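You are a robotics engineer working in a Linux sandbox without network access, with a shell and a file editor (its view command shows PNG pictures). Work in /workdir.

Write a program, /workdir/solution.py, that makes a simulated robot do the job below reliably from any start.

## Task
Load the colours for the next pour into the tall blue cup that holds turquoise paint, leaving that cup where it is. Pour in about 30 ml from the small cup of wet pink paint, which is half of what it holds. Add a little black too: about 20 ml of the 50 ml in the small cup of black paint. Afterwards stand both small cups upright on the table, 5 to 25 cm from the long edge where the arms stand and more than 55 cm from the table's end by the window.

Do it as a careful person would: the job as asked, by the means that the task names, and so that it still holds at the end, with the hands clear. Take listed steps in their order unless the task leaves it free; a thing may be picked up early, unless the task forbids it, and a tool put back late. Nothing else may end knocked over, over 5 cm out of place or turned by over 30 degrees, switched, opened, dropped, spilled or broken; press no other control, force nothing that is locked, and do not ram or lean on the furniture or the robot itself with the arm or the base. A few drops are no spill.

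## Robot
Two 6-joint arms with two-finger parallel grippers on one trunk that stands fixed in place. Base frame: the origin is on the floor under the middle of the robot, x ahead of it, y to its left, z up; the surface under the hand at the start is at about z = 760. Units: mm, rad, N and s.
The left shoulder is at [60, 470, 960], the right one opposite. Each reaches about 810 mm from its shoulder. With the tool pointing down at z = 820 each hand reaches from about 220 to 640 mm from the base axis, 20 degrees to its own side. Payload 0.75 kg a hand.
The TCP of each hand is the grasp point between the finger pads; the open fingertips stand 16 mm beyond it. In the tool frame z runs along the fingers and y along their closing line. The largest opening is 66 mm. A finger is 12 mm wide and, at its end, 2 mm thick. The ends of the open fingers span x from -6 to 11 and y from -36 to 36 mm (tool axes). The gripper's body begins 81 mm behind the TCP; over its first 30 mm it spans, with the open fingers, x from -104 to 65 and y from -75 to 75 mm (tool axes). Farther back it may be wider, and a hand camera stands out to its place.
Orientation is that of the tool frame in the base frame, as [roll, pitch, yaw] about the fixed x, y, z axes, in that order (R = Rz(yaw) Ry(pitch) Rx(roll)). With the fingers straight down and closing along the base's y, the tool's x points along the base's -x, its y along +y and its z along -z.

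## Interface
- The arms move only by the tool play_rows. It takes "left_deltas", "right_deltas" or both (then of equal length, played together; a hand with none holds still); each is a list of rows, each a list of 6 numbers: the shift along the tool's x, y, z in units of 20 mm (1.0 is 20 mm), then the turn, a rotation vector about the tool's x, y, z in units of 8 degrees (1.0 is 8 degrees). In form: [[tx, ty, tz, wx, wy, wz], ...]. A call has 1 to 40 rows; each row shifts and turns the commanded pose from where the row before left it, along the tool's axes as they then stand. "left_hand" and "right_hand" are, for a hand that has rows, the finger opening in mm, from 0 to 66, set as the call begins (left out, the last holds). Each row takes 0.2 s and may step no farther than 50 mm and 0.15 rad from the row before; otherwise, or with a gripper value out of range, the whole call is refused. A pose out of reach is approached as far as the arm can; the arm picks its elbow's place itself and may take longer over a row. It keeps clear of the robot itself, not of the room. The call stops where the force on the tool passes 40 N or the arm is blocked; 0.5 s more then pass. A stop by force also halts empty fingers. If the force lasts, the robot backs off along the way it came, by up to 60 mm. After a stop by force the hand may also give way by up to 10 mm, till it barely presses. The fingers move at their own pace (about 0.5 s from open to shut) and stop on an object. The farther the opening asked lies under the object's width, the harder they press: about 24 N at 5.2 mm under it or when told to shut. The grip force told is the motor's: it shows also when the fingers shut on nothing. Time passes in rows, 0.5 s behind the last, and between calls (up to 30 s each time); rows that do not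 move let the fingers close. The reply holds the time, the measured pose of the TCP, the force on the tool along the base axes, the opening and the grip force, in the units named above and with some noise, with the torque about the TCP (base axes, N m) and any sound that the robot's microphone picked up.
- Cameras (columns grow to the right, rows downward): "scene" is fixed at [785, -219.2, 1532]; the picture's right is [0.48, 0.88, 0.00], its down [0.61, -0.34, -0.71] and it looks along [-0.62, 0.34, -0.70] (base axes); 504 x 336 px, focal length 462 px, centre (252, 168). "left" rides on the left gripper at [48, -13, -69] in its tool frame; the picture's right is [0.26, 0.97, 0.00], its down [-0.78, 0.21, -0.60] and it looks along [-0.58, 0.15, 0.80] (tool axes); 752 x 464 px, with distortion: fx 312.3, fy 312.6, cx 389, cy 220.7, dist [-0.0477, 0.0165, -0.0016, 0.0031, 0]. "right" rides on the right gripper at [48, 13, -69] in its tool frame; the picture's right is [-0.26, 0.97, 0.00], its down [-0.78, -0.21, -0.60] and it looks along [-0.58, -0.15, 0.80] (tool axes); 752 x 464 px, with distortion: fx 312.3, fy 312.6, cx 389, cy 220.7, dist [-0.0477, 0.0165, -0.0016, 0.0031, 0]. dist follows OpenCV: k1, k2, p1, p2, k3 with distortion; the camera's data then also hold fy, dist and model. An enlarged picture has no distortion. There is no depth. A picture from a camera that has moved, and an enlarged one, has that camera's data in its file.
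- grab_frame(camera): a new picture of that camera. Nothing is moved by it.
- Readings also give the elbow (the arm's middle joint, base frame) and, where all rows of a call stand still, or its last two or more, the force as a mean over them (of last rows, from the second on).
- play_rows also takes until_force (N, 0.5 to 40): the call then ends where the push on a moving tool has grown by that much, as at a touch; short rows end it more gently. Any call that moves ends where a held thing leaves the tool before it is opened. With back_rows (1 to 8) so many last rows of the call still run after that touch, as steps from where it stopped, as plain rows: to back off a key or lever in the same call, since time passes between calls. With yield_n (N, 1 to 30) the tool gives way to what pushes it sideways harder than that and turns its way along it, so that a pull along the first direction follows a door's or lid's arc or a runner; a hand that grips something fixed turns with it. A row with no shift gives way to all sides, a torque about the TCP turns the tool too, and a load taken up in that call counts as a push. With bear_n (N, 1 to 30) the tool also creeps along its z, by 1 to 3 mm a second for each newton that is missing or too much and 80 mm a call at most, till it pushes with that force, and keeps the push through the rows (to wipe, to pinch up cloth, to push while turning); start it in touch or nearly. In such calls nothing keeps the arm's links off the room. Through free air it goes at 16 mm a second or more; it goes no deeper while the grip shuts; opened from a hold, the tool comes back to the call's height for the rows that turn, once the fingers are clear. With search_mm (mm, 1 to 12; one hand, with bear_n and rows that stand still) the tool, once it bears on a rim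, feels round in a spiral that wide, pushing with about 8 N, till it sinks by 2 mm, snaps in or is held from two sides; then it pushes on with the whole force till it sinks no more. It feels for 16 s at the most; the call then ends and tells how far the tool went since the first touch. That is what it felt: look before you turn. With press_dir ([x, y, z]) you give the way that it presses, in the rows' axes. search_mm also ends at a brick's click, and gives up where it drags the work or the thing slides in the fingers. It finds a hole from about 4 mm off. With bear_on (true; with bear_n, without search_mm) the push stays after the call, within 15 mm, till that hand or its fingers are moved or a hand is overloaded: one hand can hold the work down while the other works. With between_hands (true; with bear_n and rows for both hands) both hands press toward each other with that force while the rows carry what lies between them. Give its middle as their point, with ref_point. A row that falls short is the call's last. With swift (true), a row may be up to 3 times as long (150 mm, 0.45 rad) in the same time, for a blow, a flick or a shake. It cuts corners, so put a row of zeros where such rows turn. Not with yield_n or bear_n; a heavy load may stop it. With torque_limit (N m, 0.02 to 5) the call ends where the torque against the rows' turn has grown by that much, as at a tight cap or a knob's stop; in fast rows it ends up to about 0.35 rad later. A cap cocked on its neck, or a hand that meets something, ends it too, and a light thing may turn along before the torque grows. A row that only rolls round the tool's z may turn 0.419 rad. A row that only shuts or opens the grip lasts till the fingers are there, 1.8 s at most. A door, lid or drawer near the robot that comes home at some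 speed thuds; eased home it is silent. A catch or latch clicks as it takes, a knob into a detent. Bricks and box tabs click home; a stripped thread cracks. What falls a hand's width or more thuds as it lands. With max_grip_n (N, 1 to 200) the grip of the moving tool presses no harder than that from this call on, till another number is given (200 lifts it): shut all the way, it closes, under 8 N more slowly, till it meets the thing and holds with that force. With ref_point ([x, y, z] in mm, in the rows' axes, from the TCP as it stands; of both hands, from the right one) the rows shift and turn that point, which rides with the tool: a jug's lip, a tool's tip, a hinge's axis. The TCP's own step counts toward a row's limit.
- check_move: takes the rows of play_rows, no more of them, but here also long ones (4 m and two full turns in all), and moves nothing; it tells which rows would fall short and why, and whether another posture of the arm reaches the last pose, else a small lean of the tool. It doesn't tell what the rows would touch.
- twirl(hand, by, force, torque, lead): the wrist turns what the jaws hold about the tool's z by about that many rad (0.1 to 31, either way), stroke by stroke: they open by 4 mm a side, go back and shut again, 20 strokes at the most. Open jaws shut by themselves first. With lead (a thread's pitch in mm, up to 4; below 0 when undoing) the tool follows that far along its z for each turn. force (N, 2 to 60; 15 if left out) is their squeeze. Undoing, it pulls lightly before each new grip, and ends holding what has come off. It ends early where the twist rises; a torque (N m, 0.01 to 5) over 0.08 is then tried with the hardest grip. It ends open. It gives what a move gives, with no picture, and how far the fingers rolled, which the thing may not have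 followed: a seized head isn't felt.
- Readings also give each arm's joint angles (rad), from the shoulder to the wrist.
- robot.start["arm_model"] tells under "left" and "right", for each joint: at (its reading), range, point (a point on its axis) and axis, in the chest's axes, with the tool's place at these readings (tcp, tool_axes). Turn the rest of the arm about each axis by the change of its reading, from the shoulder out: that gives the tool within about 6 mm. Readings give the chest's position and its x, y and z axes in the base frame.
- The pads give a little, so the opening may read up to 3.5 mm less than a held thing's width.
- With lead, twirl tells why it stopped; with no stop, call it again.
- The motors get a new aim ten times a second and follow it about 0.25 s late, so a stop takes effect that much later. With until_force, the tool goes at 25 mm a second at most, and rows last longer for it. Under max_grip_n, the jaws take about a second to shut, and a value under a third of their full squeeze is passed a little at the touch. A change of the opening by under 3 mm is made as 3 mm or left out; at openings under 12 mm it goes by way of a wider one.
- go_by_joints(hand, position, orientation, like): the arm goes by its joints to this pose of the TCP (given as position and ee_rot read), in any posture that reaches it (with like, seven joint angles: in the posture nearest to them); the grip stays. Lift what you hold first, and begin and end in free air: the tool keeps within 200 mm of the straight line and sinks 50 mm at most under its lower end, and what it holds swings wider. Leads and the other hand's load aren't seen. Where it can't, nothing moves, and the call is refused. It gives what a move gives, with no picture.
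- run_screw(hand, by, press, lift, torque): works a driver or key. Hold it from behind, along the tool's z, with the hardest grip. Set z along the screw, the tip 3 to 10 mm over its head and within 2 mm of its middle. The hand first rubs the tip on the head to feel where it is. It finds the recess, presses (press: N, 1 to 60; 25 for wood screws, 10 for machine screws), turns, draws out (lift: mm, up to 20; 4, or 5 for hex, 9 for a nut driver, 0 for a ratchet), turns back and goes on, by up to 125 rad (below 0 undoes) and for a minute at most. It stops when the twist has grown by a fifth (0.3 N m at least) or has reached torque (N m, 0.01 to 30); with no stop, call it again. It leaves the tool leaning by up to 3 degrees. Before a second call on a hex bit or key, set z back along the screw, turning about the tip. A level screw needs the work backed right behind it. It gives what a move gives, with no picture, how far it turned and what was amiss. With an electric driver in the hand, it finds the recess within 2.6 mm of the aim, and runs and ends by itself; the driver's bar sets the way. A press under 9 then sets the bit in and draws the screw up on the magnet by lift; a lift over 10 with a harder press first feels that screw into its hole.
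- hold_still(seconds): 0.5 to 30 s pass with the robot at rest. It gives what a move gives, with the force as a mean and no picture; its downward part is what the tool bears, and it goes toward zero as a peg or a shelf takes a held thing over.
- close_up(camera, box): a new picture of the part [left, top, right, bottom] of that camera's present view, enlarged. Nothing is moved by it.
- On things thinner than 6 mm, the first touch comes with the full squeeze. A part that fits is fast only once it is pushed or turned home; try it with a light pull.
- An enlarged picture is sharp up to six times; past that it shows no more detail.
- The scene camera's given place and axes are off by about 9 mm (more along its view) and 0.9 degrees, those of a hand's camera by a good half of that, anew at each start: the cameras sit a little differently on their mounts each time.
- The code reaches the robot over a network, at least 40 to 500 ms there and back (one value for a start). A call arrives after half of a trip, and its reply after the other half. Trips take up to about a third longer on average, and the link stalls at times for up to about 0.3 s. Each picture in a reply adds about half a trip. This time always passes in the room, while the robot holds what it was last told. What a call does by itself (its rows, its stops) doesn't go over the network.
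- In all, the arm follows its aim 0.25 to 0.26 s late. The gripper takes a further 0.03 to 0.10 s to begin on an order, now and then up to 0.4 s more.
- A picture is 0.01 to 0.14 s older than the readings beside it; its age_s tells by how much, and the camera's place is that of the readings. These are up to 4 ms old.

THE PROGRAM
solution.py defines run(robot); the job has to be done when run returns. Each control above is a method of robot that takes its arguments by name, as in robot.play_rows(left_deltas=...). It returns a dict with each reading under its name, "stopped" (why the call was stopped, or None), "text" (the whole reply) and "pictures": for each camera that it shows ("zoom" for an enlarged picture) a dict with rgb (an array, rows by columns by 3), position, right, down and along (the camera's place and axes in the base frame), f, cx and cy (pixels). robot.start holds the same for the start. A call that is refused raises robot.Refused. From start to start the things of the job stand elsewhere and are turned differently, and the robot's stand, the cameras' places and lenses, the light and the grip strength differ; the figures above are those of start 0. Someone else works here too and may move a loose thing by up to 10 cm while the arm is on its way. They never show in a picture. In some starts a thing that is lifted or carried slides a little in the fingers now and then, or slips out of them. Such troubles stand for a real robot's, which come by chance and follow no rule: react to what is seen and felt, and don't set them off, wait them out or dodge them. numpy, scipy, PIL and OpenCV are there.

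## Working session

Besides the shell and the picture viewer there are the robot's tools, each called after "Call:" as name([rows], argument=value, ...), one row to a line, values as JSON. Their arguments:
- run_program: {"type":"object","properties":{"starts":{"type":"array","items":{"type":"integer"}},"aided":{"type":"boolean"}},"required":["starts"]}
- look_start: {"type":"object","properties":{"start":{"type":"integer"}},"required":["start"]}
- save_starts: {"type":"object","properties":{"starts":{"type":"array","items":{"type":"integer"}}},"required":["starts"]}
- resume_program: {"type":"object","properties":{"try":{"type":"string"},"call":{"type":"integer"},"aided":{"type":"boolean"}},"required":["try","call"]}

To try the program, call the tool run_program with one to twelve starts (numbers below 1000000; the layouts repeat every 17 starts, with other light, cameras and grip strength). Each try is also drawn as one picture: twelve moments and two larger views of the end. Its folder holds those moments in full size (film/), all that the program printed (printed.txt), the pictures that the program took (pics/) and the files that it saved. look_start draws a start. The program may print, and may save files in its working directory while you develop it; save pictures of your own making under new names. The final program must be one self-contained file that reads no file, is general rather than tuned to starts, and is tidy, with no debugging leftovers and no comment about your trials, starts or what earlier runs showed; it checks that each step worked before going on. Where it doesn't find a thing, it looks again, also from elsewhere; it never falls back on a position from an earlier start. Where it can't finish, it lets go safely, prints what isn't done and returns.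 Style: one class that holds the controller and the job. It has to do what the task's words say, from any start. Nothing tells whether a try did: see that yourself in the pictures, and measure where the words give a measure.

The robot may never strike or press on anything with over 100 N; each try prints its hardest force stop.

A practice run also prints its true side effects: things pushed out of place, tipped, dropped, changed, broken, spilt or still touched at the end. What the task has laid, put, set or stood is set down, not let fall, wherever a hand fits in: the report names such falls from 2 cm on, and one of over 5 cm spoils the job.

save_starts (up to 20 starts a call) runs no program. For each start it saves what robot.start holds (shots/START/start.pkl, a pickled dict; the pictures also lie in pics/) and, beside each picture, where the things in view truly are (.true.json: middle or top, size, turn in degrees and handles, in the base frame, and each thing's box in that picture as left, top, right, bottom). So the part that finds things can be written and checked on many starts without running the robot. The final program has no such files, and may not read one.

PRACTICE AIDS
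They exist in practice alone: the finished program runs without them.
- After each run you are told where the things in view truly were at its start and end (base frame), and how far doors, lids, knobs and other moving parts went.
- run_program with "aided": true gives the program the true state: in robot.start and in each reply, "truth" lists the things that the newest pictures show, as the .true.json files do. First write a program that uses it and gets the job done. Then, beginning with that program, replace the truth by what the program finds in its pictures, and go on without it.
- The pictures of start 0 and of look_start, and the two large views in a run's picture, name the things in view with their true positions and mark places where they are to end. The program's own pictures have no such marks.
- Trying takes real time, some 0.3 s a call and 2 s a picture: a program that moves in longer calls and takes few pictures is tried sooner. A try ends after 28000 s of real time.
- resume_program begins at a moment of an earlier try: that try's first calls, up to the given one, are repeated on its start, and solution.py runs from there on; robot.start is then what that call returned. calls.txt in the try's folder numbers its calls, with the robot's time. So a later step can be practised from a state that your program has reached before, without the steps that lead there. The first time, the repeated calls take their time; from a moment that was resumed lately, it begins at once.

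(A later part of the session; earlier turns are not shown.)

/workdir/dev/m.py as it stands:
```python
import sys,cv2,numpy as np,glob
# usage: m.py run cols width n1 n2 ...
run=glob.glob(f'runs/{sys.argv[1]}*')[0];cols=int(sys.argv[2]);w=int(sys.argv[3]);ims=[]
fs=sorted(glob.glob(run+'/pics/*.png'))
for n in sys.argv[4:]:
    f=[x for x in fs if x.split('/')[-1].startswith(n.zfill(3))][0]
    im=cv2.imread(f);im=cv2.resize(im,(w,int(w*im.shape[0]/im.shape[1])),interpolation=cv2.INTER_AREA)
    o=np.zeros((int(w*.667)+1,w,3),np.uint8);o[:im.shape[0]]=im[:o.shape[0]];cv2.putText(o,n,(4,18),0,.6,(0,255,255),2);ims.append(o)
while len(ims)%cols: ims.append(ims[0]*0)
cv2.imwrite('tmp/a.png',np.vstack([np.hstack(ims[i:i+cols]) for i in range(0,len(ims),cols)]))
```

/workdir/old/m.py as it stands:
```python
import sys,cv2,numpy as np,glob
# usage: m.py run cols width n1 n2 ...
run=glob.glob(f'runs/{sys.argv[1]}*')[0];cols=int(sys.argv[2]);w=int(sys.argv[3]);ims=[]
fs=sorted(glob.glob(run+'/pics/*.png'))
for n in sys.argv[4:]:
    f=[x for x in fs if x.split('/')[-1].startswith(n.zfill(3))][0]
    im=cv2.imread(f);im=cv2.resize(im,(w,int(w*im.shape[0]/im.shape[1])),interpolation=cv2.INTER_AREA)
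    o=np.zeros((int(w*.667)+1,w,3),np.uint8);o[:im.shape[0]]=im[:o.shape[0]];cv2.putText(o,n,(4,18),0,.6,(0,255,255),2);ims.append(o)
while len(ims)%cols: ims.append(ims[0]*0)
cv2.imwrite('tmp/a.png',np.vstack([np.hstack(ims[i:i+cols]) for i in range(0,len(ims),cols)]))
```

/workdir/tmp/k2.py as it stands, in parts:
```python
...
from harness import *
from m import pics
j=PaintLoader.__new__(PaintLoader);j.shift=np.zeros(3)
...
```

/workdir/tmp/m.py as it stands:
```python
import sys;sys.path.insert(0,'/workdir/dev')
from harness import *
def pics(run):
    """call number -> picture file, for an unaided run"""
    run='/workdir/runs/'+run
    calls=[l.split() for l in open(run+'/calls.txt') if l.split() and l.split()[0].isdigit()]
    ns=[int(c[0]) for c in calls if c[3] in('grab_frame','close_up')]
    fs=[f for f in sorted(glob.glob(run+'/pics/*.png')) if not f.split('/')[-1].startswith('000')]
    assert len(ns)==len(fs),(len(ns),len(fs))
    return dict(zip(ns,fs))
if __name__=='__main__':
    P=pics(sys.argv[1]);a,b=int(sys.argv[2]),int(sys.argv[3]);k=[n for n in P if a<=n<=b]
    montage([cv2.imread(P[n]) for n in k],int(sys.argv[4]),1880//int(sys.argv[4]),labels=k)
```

```bash
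cd /workdir; sed -n 800,1120p solution.py
```

```text
        gap = np.linalg.norm(np.maximum(np.maximum(STAND[0] - points, points - STAND[1]), 0), axis=-1)
        posts = [(rim, CUPS[kind][0]) for kind, rim in self.rims.items() if kind not in ignore]
        posts += [(shoulder, 100.0) for shoulder in self.shoulder.values()]
        for top, radius in posts:
            aside = np.hypot(points[..., 0] - top[0], points[..., 1] - top[1]) - radius
            gap = np.minimum(gap, np.hypot(np.maximum(aside, 0), np.maximum(points[..., 2] - top[2], 0)))
        cells = (self.on_table(points) - MAP_CORNER)[..., ::-1] / MAP_CELL
        for height, aside in self.clutter:
            gap = np.minimum(gap, np.hypot(self.lookup(aside, cells), np.maximum(points[..., 2] - TABLE_Z - height, 0)))
        return (gap - radii).min(-1)

    def ease(self, grip, places, axes, loaded, ignore=()):
        """How comfortable paths (..., poses) are: under 0 impossible, 1 with room to spare everywhere."""
        q = self.inverse(grip.hand, places, axes, grip.branch)
        free = np.minimum(q - self.limits[0], self.limits[1] - q).min(-1)
        ease = np.minimum((free - 0.08) / 0.35, (np.abs(q[..., 4]) - 0.18) / 0.35)
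        ease = np.minimum(ease, (q[..., 2] - LEAN - 0.25) / 0.5).min(-1)
        ease = np.where(np.abs(np.diff(q, axis=-2)).max((-1, -2), initial=0) > 1.6, -1.0, ease)
        possible = ease > 0
        balls = np.vstack([self.hand_balls(54), self.cup_balls(grip)]) if loaded else self.hand_balls(OPEN)
        places, axes = places[possible], axes[possible]
        wrist = places - WRIST * axes[..., 2]
        elbow = self.forward(grip.hand, q[possible])[2]
        forearm = wrist[..., None, :] + np.array([[0.2], [0.4], [0.6]]) * (elbow - wrist)[..., None, :]
        points = np.concatenate([places[..., None, :] + balls[:, :3] @ np.swapaxes(axes, -1, -2), forearm], -2)
        gap = self.room(points, np.append(balls[:, 3], [30] * 3), (grip.kind, *ignore)).min(-1)
        ease[possible] = np.minimum(ease[possible], np.maximum((gap - 6) / 30, -0.5))
        return np.minimum(ease, 1 + 0.1 * (ease - 1))

    def approach(self, grip, rim, yaw):
        """Poses of the open hand on its way to a standing cup, from high over it to round it."""
        frames = self.turn(2, yaw)[..., None, :, :]
        places, axes = self.holding(grip, rim[..., None, :] + (frames @ STAGES[..., None])[..., 0], frames)
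        reach = (places - WRIST * axes[..., 2] - self.shoulder[grip.hand])[..., HIGH, :]
        out = np.linalg.norm(reach[..., :2], axis=-1, keepdims=True)
        excess = np.maximum(out - np.sqrt(550**2 - reach[..., 2:]**2), 0)
        places[..., HIGH, :2] -= reach[..., :2] / out * excess
        return places, axes

    def carry(self, grip, start, yaw, end, end_yaw):
        """Poses that take an upright cup from one place and yaw to another at carrying height."""
        share = np.linspace(0, 1, 9)
        rims = start + share[:, None] * (end - start)
        rims[:, 2] = TABLE_Z + CARRY_HEIGHT + CUPS[grip.kind][2]
        return self.holding(grip, rims, self.turn(2, yaw + share * self.wrap(end_yaw - yaw)))

    def pouring(self, grip, yaw, side, tilts):
        """Poses that tilt the cup over the blue one; side is the lip's angle in the cup's frame."""
        lip = CUPS[grip.kind][0] * self.heading(side)
        balls = np.vstack([self.hand_balls(54), self.cup_balls(grip)])
        frames = self.turn(1, TILTS) @ self.turn(2, -side)
        points = (grip.place + balls[:, :3] @ grip.axes.T - lip) @ np.swapaxes(frames, 1, 2)
        aside = np.maximum(np.hypot(points[..., 0] + LIP_PAST_MIDDLE, points[..., 1]) - CUPS["blue"][0] - 5, 0)
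        over = (balls[:, 3] + POUR_GAP)**2 - aside**2
        heights = np.where(over > 0, np.sqrt(np.abs(over)) - points[..., 2], 0).max(1)
        heights = np.interp(tilts, TILTS, np.maximum.accumulate(heights[::-1])[::-1])
        way = np.asarray(yaw + side)[..., None]
        frames = self.turn(2, way) @ self.turn(1, tilts) @ self.turn(2, -side)
        lips = self.rims["blue"] + LIP_PAST_MIDDLE * self.heading(way) + heights[:, None] * UP
        return self.holding(grip, lips - frames @ lip, frames)

    def pour_goals(self, grip, distance=PEEK_DISTANCE):
        """For each yaw, the best side to pour at, and the places beside the blue cup from which the hand sees it."""
        eases = np.array([self.ease(grip, *self.pouring(grip, YAWS, side, TILTS), True, ["blue"])
                          for side in POUR_SIDES])
        worths = -0.25 * POUR_SIDES**2
        best = np.where(eases > 0, np.sqrt(np.abs(eases)) + worths[:, None], -1).argmax(0)
        which, bearings = self.grid(np.arange(len(YAWS)), PEEK_BEARINGS).T
        yaws, best, which = YAWS[which.astype(int)], best[which.astype(int)], which.astype(int)
        over = np.append(self.rims["blue"][:2], TABLE_Z + CARRY_HEIGHT + CUPS[grip.kind][2])
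        rims = over - np.linspace(distance, 30, 3)[:, None] * self.heading(yaws + bearings)[:, None]
        peek = self.ease(grip, *self.holding(grip, rims, self.turn(2, yaws)[:, None]), True)
        half_hidden = (bearings > 0) == (grip.hand == "left")    # by the finger nearer to the camera
        return SimpleNamespace(rims=rims[:, 0], yaws=yaws, eases=np.minimum(eases[best, which], peek),
                               worths=worths[best] - 0.08 * half_hidden, sides=POUR_SIDES[best])

    def stand_goals(self, grip, rims, worths):
        """These places to stand a cup at, each at many yaws."""
        which, yaws = self.grid(np.arange(len(rims)), YAWS[::3]).T
        which = which.astype(int)
        return SimpleNamespace(rims=rims[which], yaws=yaws, worths=worths[which], sides=np.zeros(len(yaws)),
                               eases=self.ease(grip, *self.approach(grip, rims[which], yaws), False))

    def free_places(self, kind, step):
        """Places for a cup in the wanted strip, and their worth: well inside it, clear of the cups, and near."""
        home, least = self.rims[kind], self.table.end + FROM_END
        places = self.grid(least + np.arange(40, 700, step), np.arange(FROM_EDGE[0] + 25, FROM_EDGE[1] - 24, step))
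        rims = self.from_table(places)
        rims[:, 2] = home[2]
        nearest = np.min([np.hypot(*(rims - rim)[:, :2].T) - CUPS[other][0] - CUPS[kind][0]
                          for other, rim in self.rims.items() if other != kind], 0)
        worths = (0.6 * np.minimum((places[:, 0] - least) / 80, 1) + 0.4 * np.minimum(nearest / 70, 1)
                  + 0.4 * np.minimum((100 - np.abs(places[:, 1] - np.mean(FROM_EDGE))) / 50, 1)
                  - np.linalg.norm(rims - home, axis=1) / 2000)
        return rims[nearest > 25], worths[nearest > 25]

    def plan_carry(self, grip, rim, yaws, eases, goals):
        """The best goal to carry a cup to from one of these yaws, or None."""
        worst = np.minimum(eases[:, None], goals.eases)
        turned = np.abs(self.wrap(goals.yaws - yaws[:, None]))
        merits = np.sqrt(np.abs(worst)) + 0.1 * (eases[:, None] + goals.eases) + goals.worths - 0.05 * turned
        starts, ends = np.nonzero(worst > 0)
        best = None
        for i, j in sorted(zip(starts, ends), key=lambda pair: -merits[pair])[:400]:
            if best and merits[i, j] <= best.merit:
                break
            places, axes = self.carry(grip, rim, yaws[i], goals.rims[j], goals.yaws[j])
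            ease = min(self.ease(grip, places[None], axes[None], True)[0], worst[i, j])
            merit = merits[i, j] - np.sqrt(worst[i, j]) + np.sqrt(abs(ease))
            if ease > 0 and (best is None or merit > best.merit):
                best = SimpleNamespace(merit=merit, ease=ease, grip=grip, yaw=yaws[i], goal=goals.rims[j],
                                       goal_yaw=goals.yaws[j], side=goals.sides[j])
        return best

    def plan_held(self, grip, goals):
        rim, frame = self.held(grip)
        return self.plan_carry(grip, rim, np.array([self.yaw_of(frame)]), np.ones(1), goals)

    def plan_pick(self, kind, rim, goals_of):
        """The best way to take up a cup that stands there, for the goals that a grip has; or None."""
        plans = []
        for hand, slope, branch in itertools.product(self.shoulder, GRIP_SLOPES, (1, -1)):
            grip = self.planned_grip(kind, hand, np.radians(slope), branch)
            eases = self.ease(grip, *self.approach(grip, rim, YAWS), False)
            for failed in self.failed_grips:
                if (failed.kind, failed.hand) == (kind, hand):
                    eases[np.abs(self.wrap(YAWS - failed.yaw)) < 0.5] *= 0.3
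            plan = self.plan_carry(grip, rim, YAWS, eases, goals_of(grip)) if eases.max() > 0 else None
            if plan:
                plan.merit -= 0.01 * abs(slope - GRIP_SLOPES[0])
                plans.append(plan)
        return max(plans, key=lambda plan: plan.merit, default=None)

    def handier_places(self, kind):
        """Places from which a cup is easy to pour, and how easy."""
        rims, _ = self.free_places(kind, 75.0)
        plans = [self.plan_pick(kind, rim, self.pour_goals) for rim in rims]
        merits = np.array([plan.merit if plan and plan.ease > 2 * TIGHT else 0.0 for plan in plans])
        return rims[merits > 0], merits[merits > 0]

    # ------------------------------------------------------------------ finding things

    def survey(self):
        """Finds the cups, the table's edge and end, and what stands in the way."""
        views = [self.view(self.robot.start["pictures"]["scene"], "scene")]
        for hand in (*self.shoulder, None):
            self.find_cups(views, ("blue", "pink"))
            for view, rim in itertools.product(views, list(self.rims.values())):
                if self.table is None:
                    self.find_edge(view, rim)
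            if self.table is not None or hand is None:
                break
            self.park(hand)
            views += [self.look("scene"), *self.pan(hand)]
        if self.table is None:
            raise RuntimeError("the table's long edge wasn't found")
        views += self.lookout(0)
        self.find_cups(views, CUPS)
        views += self.search()
        nearest = min(self.on_table(rim)[0] for rim in self.rims.values())
        self.table.end = nearest    # it is at least that far
        for toward in (300, 450, 150):
            views += self.lookout(nearest - toward)
            length, end = max(map(self.find_end, views[-len(PANS):]))
            if length > 300:
                self.table.end = end
                break
        self.map_clutter(views)

    def search(self):
        """Looks from more and more places until the three cups of the job are certain. Returns the pictures."""
        views = []
        for along in (None, 0, -250, 250, -500, 500):
            if not any(map(self.doubtful, ("blue", *AMOUNTS))):
                break
            views += [self.look("scene")] if along is None else self.lookout(along)
            self.find_cups(views[-len(PANS):], CUPS)
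        missing = {"blue", *AMOUNTS} - set(self.rims)
        if missing:
            raise RuntimeError(f"no standing {' or '.join(sorted(missing))} cup was found")
        return views

    def sightings(self):
        """The rims of those standing cups of the job that the scene camera shows clearly."""
        view, rims = self.look("scene"), {}
        for kind in ("blue", *AMOUNTS):
            if self.grip is None or kind != self.grip.kind:
                sure, rim = self.spot(view, kind, self.rims[kind], 140)
                if sure > SURE + (-0.15 if np.linalg.norm(rim - self.rims[kind]) < NEAR else 0.05):
                    rims[kind] = rim
        return rims

    def notice_moves(self):
        """Notes the cups that the scene camera shows elsewhere than it last did. Returns those that have stayed."""
        stayed = set()
        for kind, rim in self.sightings().items():
            if kind in self.sighted and np.linalg.norm(rim - self.shift - self.sighted[kind]) < STEADY:
                stayed.add(kind)
            elif np.linalg.norm(rim - self.rims[kind]) > NEAR:
                self.rims[kind] = rim
            self.sighted[kind] = rim - self.shift
        return stayed

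    def note(self, kind, rim):
        """Notes where a hand finds a cup. If it was seen nearly there, all that was seen is shifted to suit."""
        shift = rim - self.sighted.get(kind, self.rims[kind] - self.shift)
        if np.hypot(*shift[:2]) > DISAGREEMENT:
            shift[:2] = self.shift[:2]
        change, self.shift = shift - self.shift, shift
        self.table.origin += change
        self.rims = {other: rim if other == kind else known + change for other, known in self.rims.items()}

    # ------------------------------------------------------------------ taking a cup

    def plan_next(self, kind):
        """How to take a cup and where to: to the blue cup, to a handier place for that, or to its final place."""
        rim = self.rims[kind]
        if not self.pour_due(kind):
            places, plan = self.free_places(kind, 25.0), None
        else:
            plan = self.plan_pick(kind, rim, self.pour_goals)
            if plan and plan.ease > TIGHT:
                return plan, True
            places = self.handier_places(kind)
        move = self.plan_pick(kind, rim, lambda grip: self.stand_goals(grip, *places)) if len(places[0]) else None
        if plan and (move is None or move.ease < 1.5 * plan.ease):
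            return plan, True
        if move is None:
            raise RuntimeError(f"no hand can take the {kind} cup where it has to go")
        return move, False

    def hover(self, kind):
        """Brings a hand over a cup, planning anew if it has been moved. Returns the plan and whether it pours."""
        for _ in range(3):
            self.notice_moves()
            plan, pours = self.plan_next(kind)
            grip, known = plan.grip, self.rims[kind]
            self.make_way(grip.hand)
            places, axes = self.approach(grip, known, plan.yaw)
            self.swing(grip.hand, places[HIGH], axes[HIGH], grip.branch)
            self.grip, grip.yaw, grip.home = grip, plan.yaw, known
            sure, rim = self.spot(self.look(grip.hand), kind, known, 150)
            if sure < SURE or np.linalg.norm(rim - known) < DISAGREEMENT:
                self.follow(grip.hand, places[LOW], axes[LOW])
                sure, rim = self.spot(self.look(grip.hand), kind, known, 130)
                if sure < SURE:
                    raise RuntimeError(f"the {kind} cup isn't where it was")
                if np.linalg.norm(rim - known) < DISAGREEMENT:
                    grip.home = rim
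                    return plan, pours
            self.withdraw()
            self.rims[kind] = rim
        raise RuntimeError(f"the {kind} cup keeps moving")

    def read_standing(self, grip, rim):
        """Finds the standing cup under the open hand, and by it how the hand truly leans."""
        hand, frame = grip.hand, self.turn(2, self.yaw_of(self.held(grip)[1]))
        view = self.look(hand)
        rim, seen = self.fit_rim(view, grip.kind, rim, frame, 16)
        if seen < SEEN:
            raise RuntimeError(f"the {grip.kind} cup doesn't stand under the hand")
        view = self.enlarge(hand, view, rim, 1.3 * CUPS[grip.kind][0])
        for _ in range(2):
            cup = self.read_cup(view, grip.kind, rim, frame, 3)
            if cup is None or cup.axis @ self.level[hand][:, 2] < 0.98:
                raise RuntimeError(f"the {grip.kind} cup isn't seen standing upright")
            rim, frame = cup.rim, self.onto(frame[:, 2], cup.axis) @ frame
        upright, place = self.onto(cup.axis, UP), self.pose(hand)[0]
        self.level[hand] = upright @ self.level[hand]
        return place + upright @ (rim - place)

    def centre_over(self, grip):
        """Brings the open hand right over the cup, clear of its rim. Returns the rim's middle."""
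        rim = grip.home
        for _ in range(4):
            places, axes = self.approach(grip, rim, grip.yaw)
            self.follow(grip.hand, places[OVER], axes[OVER], speed=60.0)
            rim = self.read_standing(grip, rim)
            off = self.pose(grip.hand)[0] - self.approach(grip, rim, grip.yaw)[0][OVER]
            if np.linalg.norm(off) < 7:
                return rim
        raise RuntimeError(f"the hand doesn't get over the {grip.kind} cup")

    def surround(self, grip, rim):
        """Lowers the open fingers behind the cup and slides them round it by sight. Returns the rim's middle."""
        hand, frame = grip.hand, self.turn(2, grip.yaw)
        places, axes = self.approach(grip, rim, grip.yaw)
        self.follow(hand, places[BACK:AROUND], axes[BACK:AROUND], speed=45.0)
        self.settle(hand, places[BEHIND], axes[BEHIND])
        for short in (18, 0, 0, 0, 0):
            self.follow(hand, *self.holding(grip, rim - short * frame[:, 0], frame), speed=30.0)
            rim, seen = self.fit_rim(self.look(hand), grip.kind, rim, frame, 12)
            if seen < SEEN:
                raise RuntimeError(f"the {grip.kind} cup isn't between the fingers")
            off = np.linalg.norm(self.held(grip)[0] - rim)
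            if off < 4:
                break
        if off > 7:
            raise RuntimeError(f"the fingers don't get round the {grip.kind} cup")
        return rim

    def take(self, grip):
        """Grips the cup that the hand is over and lifts it."""
        hand, kind, frame = grip.hand, grip.kind, self.turn(2, grip.yaw)
        rim = self.surround(grip, self.centre_over(grip))
        self.note(kind, rim)
        self.fingers(hand, 0, rows=7)
        if not self.holds(grip):
            raise RuntimeError(f"the fingers didn't get the {kind} cup")
        place, axes = self.pose(hand)
        grip.home, grip.place, grip.axes = rim, (place - rim) @ frame, frame.T @ axes
        self.follow(hand, *self.holding(grip, rim + 15 * UP, frame), speed=25.0)
        self.measure(grip)
        grip.first_place = grip.place
        places, axes = self.carry(grip, rim, grip.yaw, rim, grip.yaw)
        self.follow(hand, places[0], axes[0], speed=60.0)

    def holds(self, grip):
        return 2 * CUPS[grip.kind][1] - 4 < self.state[grip.hand + "_width"] < OPEN - 3

    def measure(self, grip):
```

```bash
cd /workdir; sed -n 1120,1390p solution.py; cat dev/harness.py
```

```text
    def measure(self, grip):
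        """Looks into the upright held cup. Notes where it has slid to, and returns its millilitres."""
        for _ in range(3):
            if not self.holds(grip):
                raise RuntimeError(f"the {grip.kind} cup has slipped out of the fingers")
            rim, frame = self.held(grip)
            wet_side = self.wet_side.get(grip.kind)
            cup = self.read_cup(self.look(grip.hand), grip.kind, rim, frame, 13, SQUEEZED, wet_side)
            if cup is not None:
                grip.place = grip.place + (rim - cup.rim) @ frame
                if wet_side is None:    # the highest reading counts, as glints make the paint look less
                    self.held_at_first[grip.kind] = max(self.held_at_first[grip.kind], cup.paint)
                return cup.paint
            self.wait(1.5)
        raise RuntimeError(f"the {grip.kind} cup isn't seen clearly in the fingers")

    def measure_at_rest(self, grip):
        """The millilitres in the held cup after pouring, once the paint has run down the wall and come to rest."""
        readings = []
        for seconds in (10, 8, 10, 12):
            self.wait(seconds)
            readings.append(self.measure(grip))
            if len(readings) > 1 and abs(readings[-1] - readings[-2]) < 0.4:
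                break
        return max(readings[-2:])

    # ------------------------------------------------------------------ pouring

    def lacking(self, kind):
        return AMOUNTS[kind] - self.poured[kind]

    def pour_due(self, kind):
        """Whether enough is lacking to be worth one more grip; each grip that has been tried asks for more."""
        return self.lacking(kind) >= CLOSE_ENOUGH + 0.05 * AMOUNTS[kind] * self.pourings[kind]

    def go(self, grip, rim, yaw):
        """Carries the upright cup to over a place."""
        start, frame = self.held(grip)
        self.follow(grip.hand, *self.carry(grip, start, self.yaw_of(frame), rim, yaw))

    def find_blue(self, grip):
        """Carries the cup to the blue one and looks where that is, from farther aside if need be. Returns the plan."""
        looked_at, distance = None, PEEK_DISTANCE
        for _ in range(6):
            if looked_at is None:
                self.notice_moves()
            goals = self.pour_goals(grip, distance)
            if looked_at is not None:
                goals.worths += 0.3 * (np.abs(self.wrap(goals.yaws - looked_at)) < 0.3)
            plan = self.plan_held(grip, goals)
            if plan is None:
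                raise RuntimeError("the blue cup is out of this grip's reach")
            if looked_at is not None and abs(self.wrap(plan.goal_yaw - looked_at)) < 0.3:
                return plan
            self.go(grip, plan.goal, plan.goal_yaw)
            blue, looked_at = self.blue_beside(grip, self.look(grip.hand)), None
            distance = distance + 45 if blue is None else PEEK_DISTANCE
            if blue is not None and np.linalg.norm(blue - self.rims["blue"]) < NEAR:
                self.note("blue", blue)
                looked_at = plan.goal_yaw
            elif blue is not None:
                self.rims["blue"] = blue
        raise RuntimeError("the blue cup isn't under the hand")

    def ready(self, grip):
        """Whether the tilted cup is still firm in the fingers and the blue one under it. Corrects the aim."""
        view, known = self.look(grip.hand), self.rims["blue"]
        rim, frame = self.held(grip)
        found, seen = self.fit_rim(view, grip.kind, rim, frame, 6, SQUEEZED)
        if seen < SEEN or np.linalg.norm((found - rim) @ frame / [3, 3, 6]) > 1:
            return False
        blue = self.blue_beside(grip, view)
        if blue is None:    # too little of its rim shows, so its colour has to do
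            inside = self.project(view, self.ring(known, 0.8 * CUPS["blue"][0]))
            shown = self.lookup(self.uncovered(grip, view), inside).sum()
            return self.lookup(self.tint(view, "blue"), inside).sum() >= 0.35 * shown
        self.rims["blue"] = blue
        return np.linalg.norm(blue - known) < NEAR

    def tip(self, grip, plan, begins, tilt):
        """Tilts the cup to short of where the paint begins to run, gently on to the full tilt, and back upright.

        Returns the tilt reached, or None if something was amiss and the cup wasn't tilted all the way.
        """
        def way(start, end):
            return self.pouring(grip, plan.goal_yaw, plan.side, np.linspace(start, end, 7))

        before = min(begins, tilt) - np.radians(6)
        back = way(before, 0)
        self.follow(grip.hand, *way(0, before), speed=60.0, spin=20.0)
        reached = None
        if self.ready(grip):
            self.wet_side[grip.kind] = plan.side
            self.follow(grip.hand, *way(before, tilt), speed=40.0, spin=8.0)
            self.wait(2.0)
            reached = np.arccos(self.held(grip)[1][2, 2])
            back = way(reached, 0)
        self.follow(grip.hand, *back, speed=60.0, spin=20.0)
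        return reached

    def pour(self, grip):
        """Pours in rounds. The first stops short, and each tells how much extra tilt the thick paint needs.

        Returns whether that is finished; it isn't if the cup has slid too far in the fingers to go on.
        """
        kind, plan, extra = grip.kind, None, -CAUTION
        self.pourings[kind] += 1
        for _ in range(ROUNDS):
            if plan is None or "blue" not in self.notice_moves():
                plan = self.find_blue(grip)
                beside = self.rims["blue"] - CUPS[kind][0] * self.heading(plan.goal_yaw + plan.side)
                self.go(grip, beside, plan.goal_yaw)
                self.measure(grip)
            place, slid = grip.place, grip.place - grip.first_place
            if np.hypot(*slid[:2]) > 7 or abs(slid[2]) > 11:
                return False
            full = self.held_at_first[kind]
            tilt = self.tilt_keeping(kind, full - AMOUNTS[kind]) + extra
            if tilt > TILTS[-1] + CAUTION:
                break
            reached = self.tip(grip, plan, self.tilt_keeping(kind, full - self.poured[kind]), min(tilt, TILTS[-1]))
            left = self.measure_at_rest(grip)
            self.poured[kind] = self.held_at_first[kind] - left
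            print(f"The {kind} cup holds {left:.0f} of its {self.held_at_first[kind]:.0f} ml.")
            if self.lacking(kind) < CLOSE_ENOUGH:
                return True
            if reached is None:
                plan = None
            else:
                extra = max(reached - self.tilt_keeping(kind, left), extra + np.radians(0.7))
            if np.hypot(*(grip.place - place)[:2]) > 2.5:
                extra -= CAUTION
        raise RuntimeError(f"the {kind} paint didn't run as it should")

    # ------------------------------------------------------------------ setting a cup down

    def put_down(self, grip, rim, yaw):
        """Stands the upright held cup at a place, takes the hand away and sees that the cup stands there."""
        hand, frame = grip.hand, self.turn(2, yaw)
        self.go(grip, rim, yaw)
        self.follow(hand, *self.holding(grip, rim + 30 * UP, frame), speed=70.0)
        try:
            self.measure(grip)
        except RuntimeError as trouble:
            print(f"Setting the cup down without a look, as {trouble}.")
        self.follow(hand, *self.holding(grip, rim + np.outer([8, -4], UP), frame), speed=18.0)
        self.rims[grip.kind] = rim = np.append(self.held(grip)[0][:2], rim[2])
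        self.sighted.pop(grip.kind, None)
        self.withdraw(up_to=OVER)
        self.rims[grip.kind][:2] = self.read_standing(grip, rim)[:2]
        self.withdraw()

    def put_away(self, grip):
        """Stands the held cup where it is wanted or, if this grip can't, back where it stood."""
        self.notice_moves()
        plan = self.plan_held(grip, self.stand_goals(grip, *self.free_places(grip.kind, 25.0)))
        self.put_down(grip, *((plan.goal, plan.goal_yaw) if plan else (grip.home, grip.yaw)))

    def withdraw(self, up_to=HIGH):
        """Opens the hand and backs it up out of the cups' way."""
        grip = self.grip
        if self.state[grip.hand + "_width"] < OPEN - 1:
            self.fingers(grip.hand, OPEN)
        rim, frame = self.held(grip)
        rim[2] = min(rim[2], grip.home[2] + 20)
        places, axes = self.approach(grip, rim, self.yaw_of(frame))
        for stage in range(BEHIND, up_to - 1, -1):
            if places[stage, 2] > self.pose(grip.hand)[0][2] - 3:
                self.follow(grip.hand, places[stage], axes[stage], speed=40.0 if stage > LOW else 100.0)
        if up_to == HIGH:
            self.grip = None

    def recover(self):
        """After trouble: stands a cup that is still held back where it was, and takes the hands away."""
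        grip = self.grip
        if grip is not None and self.holds(grip):
            rim, frame = self.held(grip)
            if rim[2] > grip.home[2] + 25:
                rim[2] = TABLE_Z + CARRY_HEIGHT + CUPS[grip.kind][2]
                self.follow(grip.hand, *self.holding(grip, rim, self.onto(frame[:, 2], UP) @ frame), speed=60.0)
                self.put_down(grip, grip.home, grip.yaw)
            else:
                self.follow(grip.hand, *self.holding(grip, np.append(rim[:2], grip.home[2] - 2), frame), speed=18.0)
        if self.grip is not None:
            self.withdraw()
        for hand in self.shoulder:
            self.park(hand)

    # ------------------------------------------------------------------ the job

    def in_place(self, kind):
        if kind not in self.rims or not self.clutter:
            return False
        along, inward = self.on_table(self.rims[kind])
        return along - self.table.end > FROM_END + 20 and FROM_EDGE[0] + 10 < inward < FROM_EDGE[1] - 10

    def undone(self):
        """The cups that still have to be poured from or stood in place."""
        return [kind for kind in AMOUNTS if self.pour_due(kind) or not self.in_place(kind)]

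    def handle(self, kind):
        """Takes a cup, pours from it if that is due and can be done from there, and stands it down."""
        plan, pours = self.hover(kind)
        grip = plan.grip
        self.failed_grips.append(grip)    # until it has served
        self.take(grip)
        if not pours:
            self.put_down(grip, plan.goal, plan.goal_yaw)
        elif self.pour(grip):
            self.put_away(grip)
        else:
            print(f"Setting the {kind} cup back, as it has slid in the fingers.")
            self.put_down(grip, grip.home, grip.yaw)
        self.failed_grips.pop()

    def advance(self, afresh):
        """Handles the next cup, if one is left. Returns whether the job is then seen to be done."""
        if afresh:
            self.recover()
            self.rims = {kind: rim for kind, rim in self.rims.items() if kind == "white"}
        if not self.clutter:
            self.survey()
        elif afresh:
            self.search()
        if self.undone():
            self.handle(self.undone()[0])
        if self.undone():
            return False
        self.recover()
        seen = self.sightings()
        self.rims.update(seen)
        if not afresh and not set(AMOUNTS) <= set(seen):
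            return self.advance(afresh=True)
        return not self.undone()

    def work(self):
        """Does the job, going on from what it finds after any trouble, until one keeps coming with no progress."""
        troubles, afresh = [], False
        for _ in range(ATTEMPTS):
            try:
                if self.advance(afresh):
                    break
                afresh = False
            except (RuntimeError, ValueError) as trouble:
                print(f"Trouble: {trouble}.")
                troubles.append((str(trouble), round(sum(self.poured.values()) / 5)))
                afresh = True
                if troubles.count(troubles[-1]) == 3:
                    break
        self.let_go()
        self.report()

    def let_go(self):
        for _ in range(3):
            try:
                return self.recover()
            except RuntimeError as trouble:
                print(f"Trouble in letting go: {trouble}.")
        print("Not done: the hands aren't clear.")

    def report(self):
        for kind, amount in AMOUNTS.items():
            print(f"Poured {self.poured[kind]:.0f} ml of {kind} paint.")
            if abs(self.lacking(kind)) > 0.2 * amount:
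                print(f"Not done: it should be about {amount:.0f} ml.")
            if not self.in_place(kind):
                print(f"Not done: the {kind} cup isn't seen standing where it is wanted.")


def run(robot):
    PaintLoader(robot).work()
import sys,glob,pickle,json;sys.path.insert(0,'/workdir/dev')
import numpy as np,cv2
from core import *
from exp import Log,load
NAMES={'pink':'used cup with dried pink paint','black':'small paint cup','blue':'blue rinsing cup','white':'white mixing cup'}
def note(T,r):
    for t in r.get('truth',[]): T[t['name']]=t
def true_rim(T,k):
    return np.array(T[NAMES[k]]['centre'],float)+UP*CUPS[k][2]/2
def true_table(T):
    e=T['table front edge'];a=np.radians(e['yaw']+90);n=np.array([np.cos(a),np.sin(a),0]);t=np.cross(UP,n)
    return SimpleNamespace(origin=np.array(e['top'])-135*n-1150*t,axes=np.array([t,n]),end=0.)
def with_pics(run):
    """log entries with rgb restored"""
    run=glob.glob(f'/workdir/runs/{run}*')[0] if not run.startswith('/') else run
    L=load(run);fs=[f for f in sorted(glob.glob(run+'/pics/*.png')) if not f.split('/')[-1].startswith('000')];i=0
    for n,name,kw,d in L:
        for c,p in d['pictures'].items():
            if n==0: f=f'{run}/pics/000_{c}.png'
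            else: f=fs[i];i+=1;assert f.endswith(c+'.png'),(f,c)
            p['rgb']=cv2.imread(f)[...,::-1].copy();p['file']=f
        if not d['pictures']: del d['pictures']
    return L
def draw(j,v,curves,k=1):
    im=cv2.resize(np.ascontiguousarray(np.clip(v.image[...,::-1],0,255).astype(np.uint8)),None,fx=k,fy=k,interpolation=cv2.INTER_CUBIC)
    for X,col in curves:
        for u in j.project(v,X).reshape(-1,2):
            cv2.circle(im,tuple(int(x) for x in (u+.5)*k),1,col,-1)
    return im
def montage(ims,cols,w,path='/workdir/tmp/a.png',labels=None):
    hh=max(int(w*i.shape[0]/i.shape[1]) for i in ims);o=[]
    for n,im in enumerate(ims):
        if im.ndim==2: im=np.dstack([im]*3)
        im=cv2.resize(im,(w,int(w*im.shape[0]/im.shape[1])),interpolation=cv2.INTER_AREA);t=np.zeros((hh,w,3),np.uint8);t[:len(im)]=im
        cv2.putText(t,str(labels[n] if labels else n),(4,18),0,.6,(0,255,255),2);o.append(t)
    while len(o)%cols:o.append(o[0]*0)
    cv2.imwrite(path,np.vstack([np.hstack(o[i:i+cols]) for i in range(0,len(o),cols)]))
def fmt(w):
    if isinstance(w,(float,np.floating)): return '%.2f'%w
    if isinstance(w,np.ndarray): return np.array2string(w,precision=2 if np.abs(w).max()<2 else 1,suppress_small=True)
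    return str(w)
class Dev(PaintLoader):
    def __init__(s,robot):
        s.T={};note(s.T,robot.start);super().__init__(Log(robot))
    def act(s,name,**kw):
        r=super().act(name,**kw);note(s.T,r);return r
    def log(s,*w): print(s.robot.n,s.state['clock'],*[fmt(x) for x in w],file=open('log.txt','a'))
    def truth(s,k):
        t=s.T.get(NAMES[k]);return (np.array(t['centre']),t['tilt']) if t else None
    def read_cup(s,view,kind,rim,frame,span,*a):
        c=super().read_cup(view,kind,rim,frame,span,*a);t=s.truth(kind)
        pickle.dump((s.robot.n,SimpleNamespace(**{**vars(view),'image':view.image.astype(np.uint8)}),kind,rim,frame,span,span<5,t),open('cups.pkl','ab'))
        s.log('standing' if span<5 else 'held',*(['NOT SEEN'] if c is None else ['ml %.1f sure %.2f'%(c.paint,c.sure),'moved',(c.rim-rim)@frame,'lean %.1f'%np.degrees(np.arccos(c.axis[2]))]));return c
    def plan_next(s,kind):
        p,pours=super().plan_next(kind);s.log('plan',kind,pours,p.grip.hand,p.grip.branch,p.ease,np.degrees([p.yaw,p.goal_yaw,p.side]));return p,pours
    def spot(s,view,kind,around,span):
        r=super().spot(view,kind,around,span)
        if span in (130,140,150): s.log({130:'low',140:'scene',150:'high'}[span],kind,r[0],r[1]-around)
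        return r
    def blue_beside(s,g,v):
        b=super().blue_beside(g,v);s.log('blue',None if b is None else b-s.rims['blue'],*(['err',b-true_rim(s.T,'blue')] if b is not None and s.truth('blue') else []));return b
    def wait(s,sec):
        super().wait(sec)
        if sec==2:
            g=s.grip;s.look(g.hand);rim,fr=s.held(g);t=s.truth(g.kind)
            s.log('tilt - read %.1f'%np.degrees(np.arccos(fr[2,2])),'true',t and t[1],*(['off blue',(rim-fr[:,2]*CUPS[g.kind][2]/2-t[0])-(s.rims['blue']-true_rim(s.T,'blue'))] if t else []))
    def read_standing(s,g,rim):
        r=super().read_standing(g,rim);s.log('level',np.degrees(Rotation.from_matrix(s.level[g.hand]).as_rotvec()),'mount',s.mount[g.hand],s.mount_sure[g.hand],'err',*([r-true_rim(s.T,g.kind)] if s.truth(g.kind) else []));return r
    def ready(s,g):
        r=super().ready(g);s.log('ready',r);return r
    def note(s,kind,rim):
        super().note(kind,rim);s.log('shift',s.shift)
    def report(s):
        super().report()
        if s.clutter: s.log('final',*[s.on_table(s.rims[k])-[s.table.end,0] for k in AMOUNTS if k in s.rims])
class Fake(Dev):
    """rehearses troubles: wrong beliefs about places, and a cup let go low over the table"""
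    def __init__(s,robot):
        super().__init__(robot);s.rng=np.random.default_rng(int(abs(robot.start['left_position'][0]*1000+robot.start['right_position'][1]*77)));s.did=set();s.blind=False
    def once(s,key):
        new=key not in s.did;s.did.add(key);return new
    def jolt(s,kind):
        d=s.rng.uniform(40,100)*s.heading(s.rng.uniform(0,6.28));s.rims[kind]=s.rims[kind]+d;s.sighted[kind]=s.sighted.get(kind,s.rims[kind]-d-s.shift)+d;s.log('JOLT',kind,d)
    def notice_moves(s): return {} if s.blind else super().notice_moves()
    def hover(s,kind):
        if s.once('h'+kind): s.jolt(kind);s.blind=True
        try: return super().hover(kind)
        finally: s.blind=False
    def find_blue(s,g):
        if s.once('b'+g.kind): s.jolt('blue');s.blind=True
        try: return super().find_blue(g)
        finally: s.blind=False
    def tip(s,g,plan,*a):
        if s.once('t'+g.kind) and s.rng.random()<0.6:
            d=s.rng.uniform(20,70)*s.heading(s.rng.uniform(0,6.28));s.rims['blue']=s.rims['blue']+d;s.sighted['blue']=s.sighted['blue']+d;s.log('JOLT at tip',d)
        return super().tip(g,plan,*a)
    def measure(s,g):
        if g.kind=='pink' and s.rng.random()<0 and s.once('drop'):
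            s.follow(g.hand,*s.holding(g,g.home+4*UP,s.turn(2,g.yaw)),speed=20.)
            s.log('DROP');s.fingers(g.hand,OPEN);s.follow(g.hand,*s.holding(g,g.home+70*UP-20*s.heading(g.yaw),s.turn(2,g.yaw)),speed=40.);s.fingers(g.hand,0,7)
        return super().measure(g)
def items(f):
    f=open(f,'rb')
    while True:
        try: yield pickle.load(f)
        except EOFError: return
class Spill(Dev):
    """calibration: one colour is poured beside the blue cup, so that the report tells the amount"""
    def __init__(s,robot,kinds):
        super().__init__(robot);s.kinds=kinds;print('SPILLING',kinds)
    def ready(s,g): return True if g.kind in s.kinds else super().ready(g)
    def tip(s,g,plan,begins,tilt):
        if g.kind not in s.kinds: return super().tip(g,plan,begins,tilt)
        b=s.rims['blue'].copy();s.rims['blue']=b-105*s.heading(plan.goal_yaw+plan.side)
        try: return super().tip(g,plan,begins,tilt)
        finally: s.rims['blue']=b
    def report(s):
        super().report();print({k:round(v,1) for k,v in s.poured.items()},{k:round(v,1) for k,v in s.held_at_first.items()})
```

```bash
cd /workdir; cp tmp/m.py tmp/mpics.py; sed -i 's/from m import pics/from mpics import pics/' tmp/k2.py; python tmp/k2.py; cat runs/028_start279171/printed.txt; sed -n 100,150p runs/028_start279171/calls.txt
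```

```text
{"position": [497.0, -52.7, 1005.7], "right": [-0.2034, -0.9651, -0.1654], "down": [-0.9769, 0.2114, -0.0325], "along": [0.0663, 0.155, -0.9857], "f": 312.3, "cx": 389.0, "cy": 220.7, "fy": 312.6, "dist": [-0.0477, 0.0165, -0.0016, 0.0031, 0], "model": "radial", "age_s": 0.019}
104 rim [-6.5 -3.  61.8] 0.99 fit [-6.5 -3.  61.8] 48.4 0.98 False
111 rim [-6.5 -3.1 61.8] 0.97 fit [-6.5 -3.1 61.8] 39.2 0.67 False
113 rim [-6.5 -3.1 61.8] 0.97 fit [-6.5 -3.1 61.8] 39.3 0.67 False
121 rim [-6.4 -2.9 61.9] 0.99 fit [-6.4 -2.9 61.9] 35.0 0.63 True
123 rim [-6.3 -2.9 61.9] 0.99 fit [-6.3 -2.9 61.9] 34.8 0.64 True
125 rim [-6.3 -2.9 61.9] 0.99 fit [-6.3 -2.9 61.9] 34.9 0.63 True
127 rim [-6.3 -2.9 61.9] 0.98 fit [-6.3 -2.9 61.9] 35.0 0.64 True
135 rim [-6.4 -2.9 61.9] 0.98 fit [-6.4 -2.9 61.9] 22.8 0.63 False
137 rim [-6.3 -2.9 61.9] 0.98 fit [-6.3 -2.9 61.9] 22.8 0.64 False
141 rim [-6.5 -2.9 61.8] 0.97 fit [-6.5 -2.9 61.8] 22.6 0.66 False
The pink cup holds 44 of its 59 ml.
The pink cup holds 31 of its 59 ml.
The pink cup holds 29 of its 59 ml.
The black cup holds 37 of its 48 ml.
The black cup holds 35 of its 48 ml.
The black cup holds 23 of its 48 ml.
Poured 30 ml of pink paint.
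Poured 26 ml of black paint.
Not done: it should be about 20 ml.
100 231.7 s grab_frame
101 233.8 s play_rows
102 234.0 s grab_frame
103 236.6 s play_rows
104 236.8 s grab_frame
105 240.1 s play_rows
106 240.3 s grab_frame
107 243.9 s play_rows
108 246.6 s hold_still
109 250.2 s play_rows
110 260.9 s hold_still
111 261.1 s grab_frame
112 270.6 s hold_still
113 270.8 s grab_frame
114 271.8 s grab_frame
115 275.2 s play_rows
116 275.4 s grab_frame
117 279.0 s play_rows
118 281.8 s hold_still
119 285.5 s play_rows
120 296.2 s hold_still
121 296.4 s grab_frame
122 306.1 s hold_still
123 306.3 s grab_frame
124 317.9 s hold_still
125 318.1 s grab_frame
126 331.6 s hold_still
127 331.8 s grab_frame
128 332.5 s grab_frame
129 336.1 s play_rows
130 336.3 s grab_frame
131 340.2 s play_rows
132 342.9 s hold_still
133 346.9 s play_rows
134 357.6 s hold_still
135 357.8 s grab_frame
136 367.3 s hold_still
137 367.6 s grab_frame
138 368.6 s grab_frame
139 371.5 s play_rows
140 374.2 s play_rows
141 374.4 s grab_frame
142 377.9 s play_rows
143 379.7 s play_rows
144 381.6 s play_rows
145 383.5 s play_rows
146 385.7 s play_rows
147 385.9 s grab_frame
148 386.4 s close_up
149 390.5 s play_rows
150 392.6 s play_rows
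```

View /workdir/tmp/a.png

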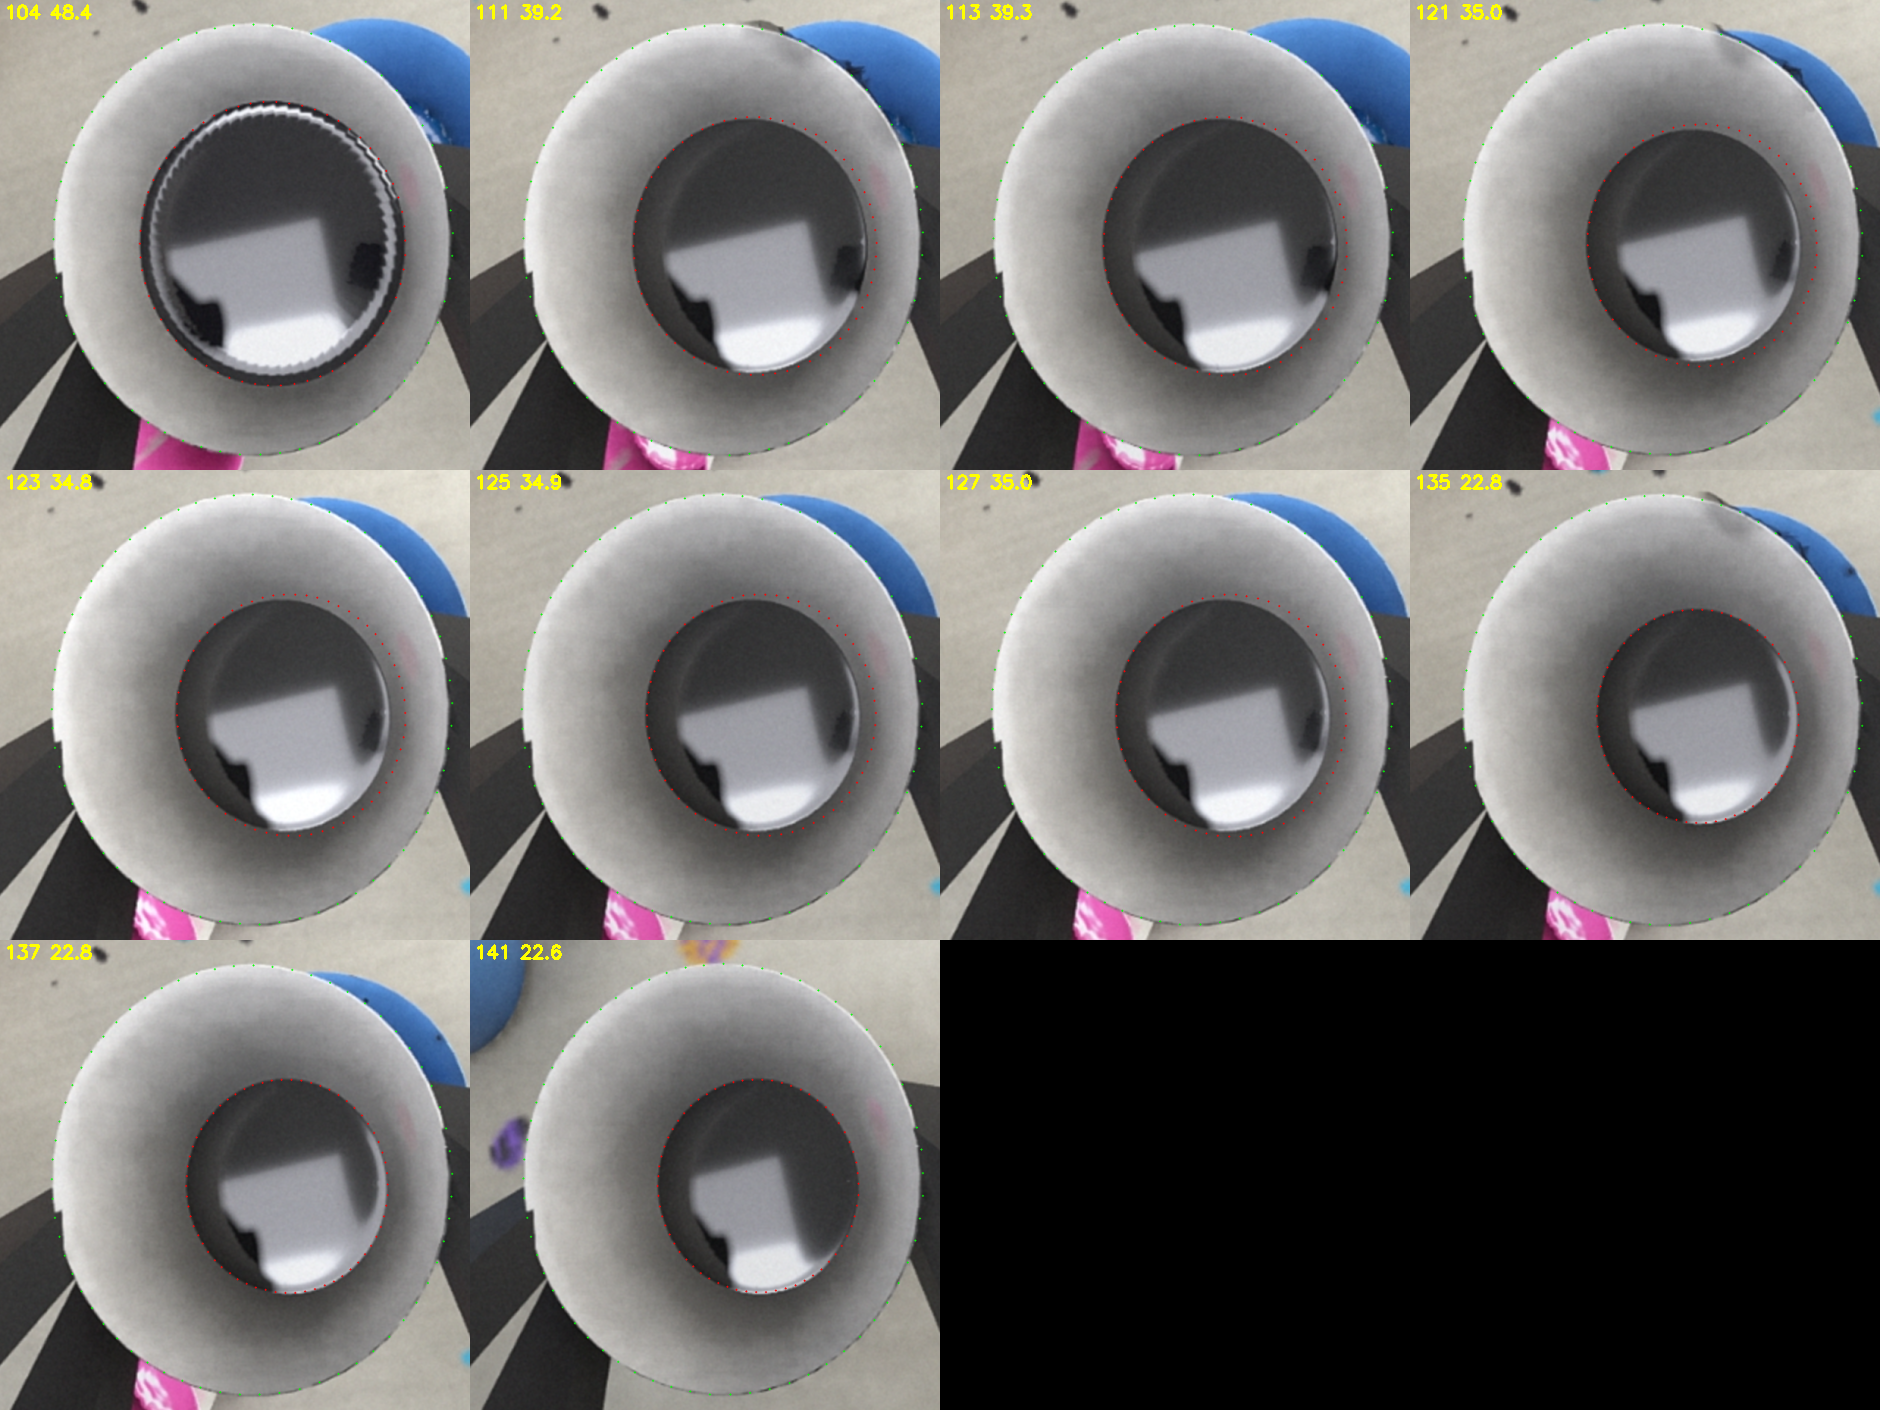

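```bash
cd /workdir; cat tmp/j8.py; ls runs | wc -l; ls runs | tr '\n' ' '; ls runs/*/cups.pkl | wc -l; nproc; free -g | head -2
```

```text
import sys;sys.path.insert(0,'/workdir/dev')
from harness import *
from multiprocessing import Pool
import os
j=PaintLoader.__new__(PaintLoader)
def one(f):
    out=[];run=f.split('/')[-2]
    if not os.path.exists(f'/workdir/runs/{run}/log.txt'): return out
    L=load('/workdir/runs/'+run)
    lines=[l.split() for l in open(f'/workdir/runs/{run}/log.txt')]
    sides=[(int(l[0]),' '.join(l)) for l in lines if len(l)>3 and l[2]=='plan' and l[3]=='pink']
    tilts=[(int(l[0]),l) for l in lines if len(l)>2 and l[2]=='tilt']
    for n,v,kind,rim,frame,span,standing,t in items(f):
        if kind!='pink' or standing or not tilts or n<tilts[0][0]: continue
        side=np.radians(float([s for m,s in sides if m<n][-1].replace(']',' ').replace('[',' ').split()[-1]))
        v.image=v.image.astype(np.float32)
        rim,seen=j.fit_rim(v,kind,rim,frame,span,SQUEEZED)
        if seen<SEEN: continue
        cup=j.fit_paint(v,kind,rim,frame,SQUEEZED,np.linspace(0,2*np.pi,128,endpoint=False))
        dry=j.fit_paint(v,kind,rim,frame,SQUEEZED,side+np.linspace(WET_ARC/2,2*np.pi-WET_ARC/2,128))
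        pixels=j.project(v,dry.edge);m=j.project(v,cup.edge).mean(0).astype(int)-100
        if m.min()<0: continue
        l=[l for k,l in tilts if k<n][-1]
        out.append((run,n,(cup.paint,dry.paint,j.jagged(v,dry.edge),l[0],l[l.index('read')+1],l[l.index('true')+1]),pixels-m,v.image[m[1]:m[1]+200,m[0]:m[0]+200].astype(np.uint8)))
    return out
if __name__=='__main__':
    fs=sorted(glob.glob('/workdir/runs/01[7-9]*/cups.pkl')+glob.glob('/workdir/runs/02*/cups.pkl'))
    R=sum(Pool(2).map(one,fs),[])
    pickle.dump(R,open('/workdir/tmp/j8.pkl','wb'));print(len(R))
154
002_start1 003_start0 004_start0 005_start0 006_start0 007_start1 007_start11 007_start12 007_start13 007_start3 007_start6 007_start7 007_start9 008_start0 008_start1 008_start10 008_start11 008_start2 008_start3 008_start4 008_start5 008_start6 008_start7 008_start8 008_start9 009_start10 009_start11 009_start12 009_start13 009_start14 009_start15 009_start16 009_start2 009_start4 009_start5 009_start6 009_start9 010_start0 011_start0 011_start1 011_start3 011_start6 012_start17 012_start18 012_start19 012_start20 012_start21 012_start22 012_start23 012_start24 012_start25 013_start26 013_start27 013_start28 013_start29 013_start30 013_start31 013_start32 013_start33 014_start0 014_start1 014_start3 014_start6 015_start0 015_start35 015_start36 015_start37 015_start38 015_start39 015_start40 015_start41 015_start42 015_start43 015_start44 015_start45 016_start0 016_start46 016_start47 016_start48 016_start49 016_start50 017_start1 017_start10 017_start13 017_start16 017_start5 017_start8 018_start12 018_start15 018_start16 018_start2 018_start5 018_start6 018_start7 018_start9 019_start0 019_start15 019_start5 019_start6 019_start7 019_start9 020_start51 020_start52 020_start53 020_start54 020_start55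 020_start56 020_start57 020_start58 020_start59 021_start51 021_start52 021_start56 021_start58 022_start15 022_start52 022_start56 022_start7 023_start60 023_start61 023_start62 023_start63 023_start64 023_start65 023_start66 023_start67 023_start68 023_start69 023_start70 024_start58 024_start63 025_start51 025_start60 025_start63 025_start64 026_start47 026_start64 027_start286281 027_start401135 027_start695674 027_start728135 027_start770938 027_start826020 027_start828123 027_start887625 027_start939239 028_start279171 028_start34010 028_start520467 028_start592221 028_start59482 028_start724742 028_start866214 028_start937952 62
2
               total        used        free      shared  buff/cache   available
Mem:               3           0           3           0           0           3
```

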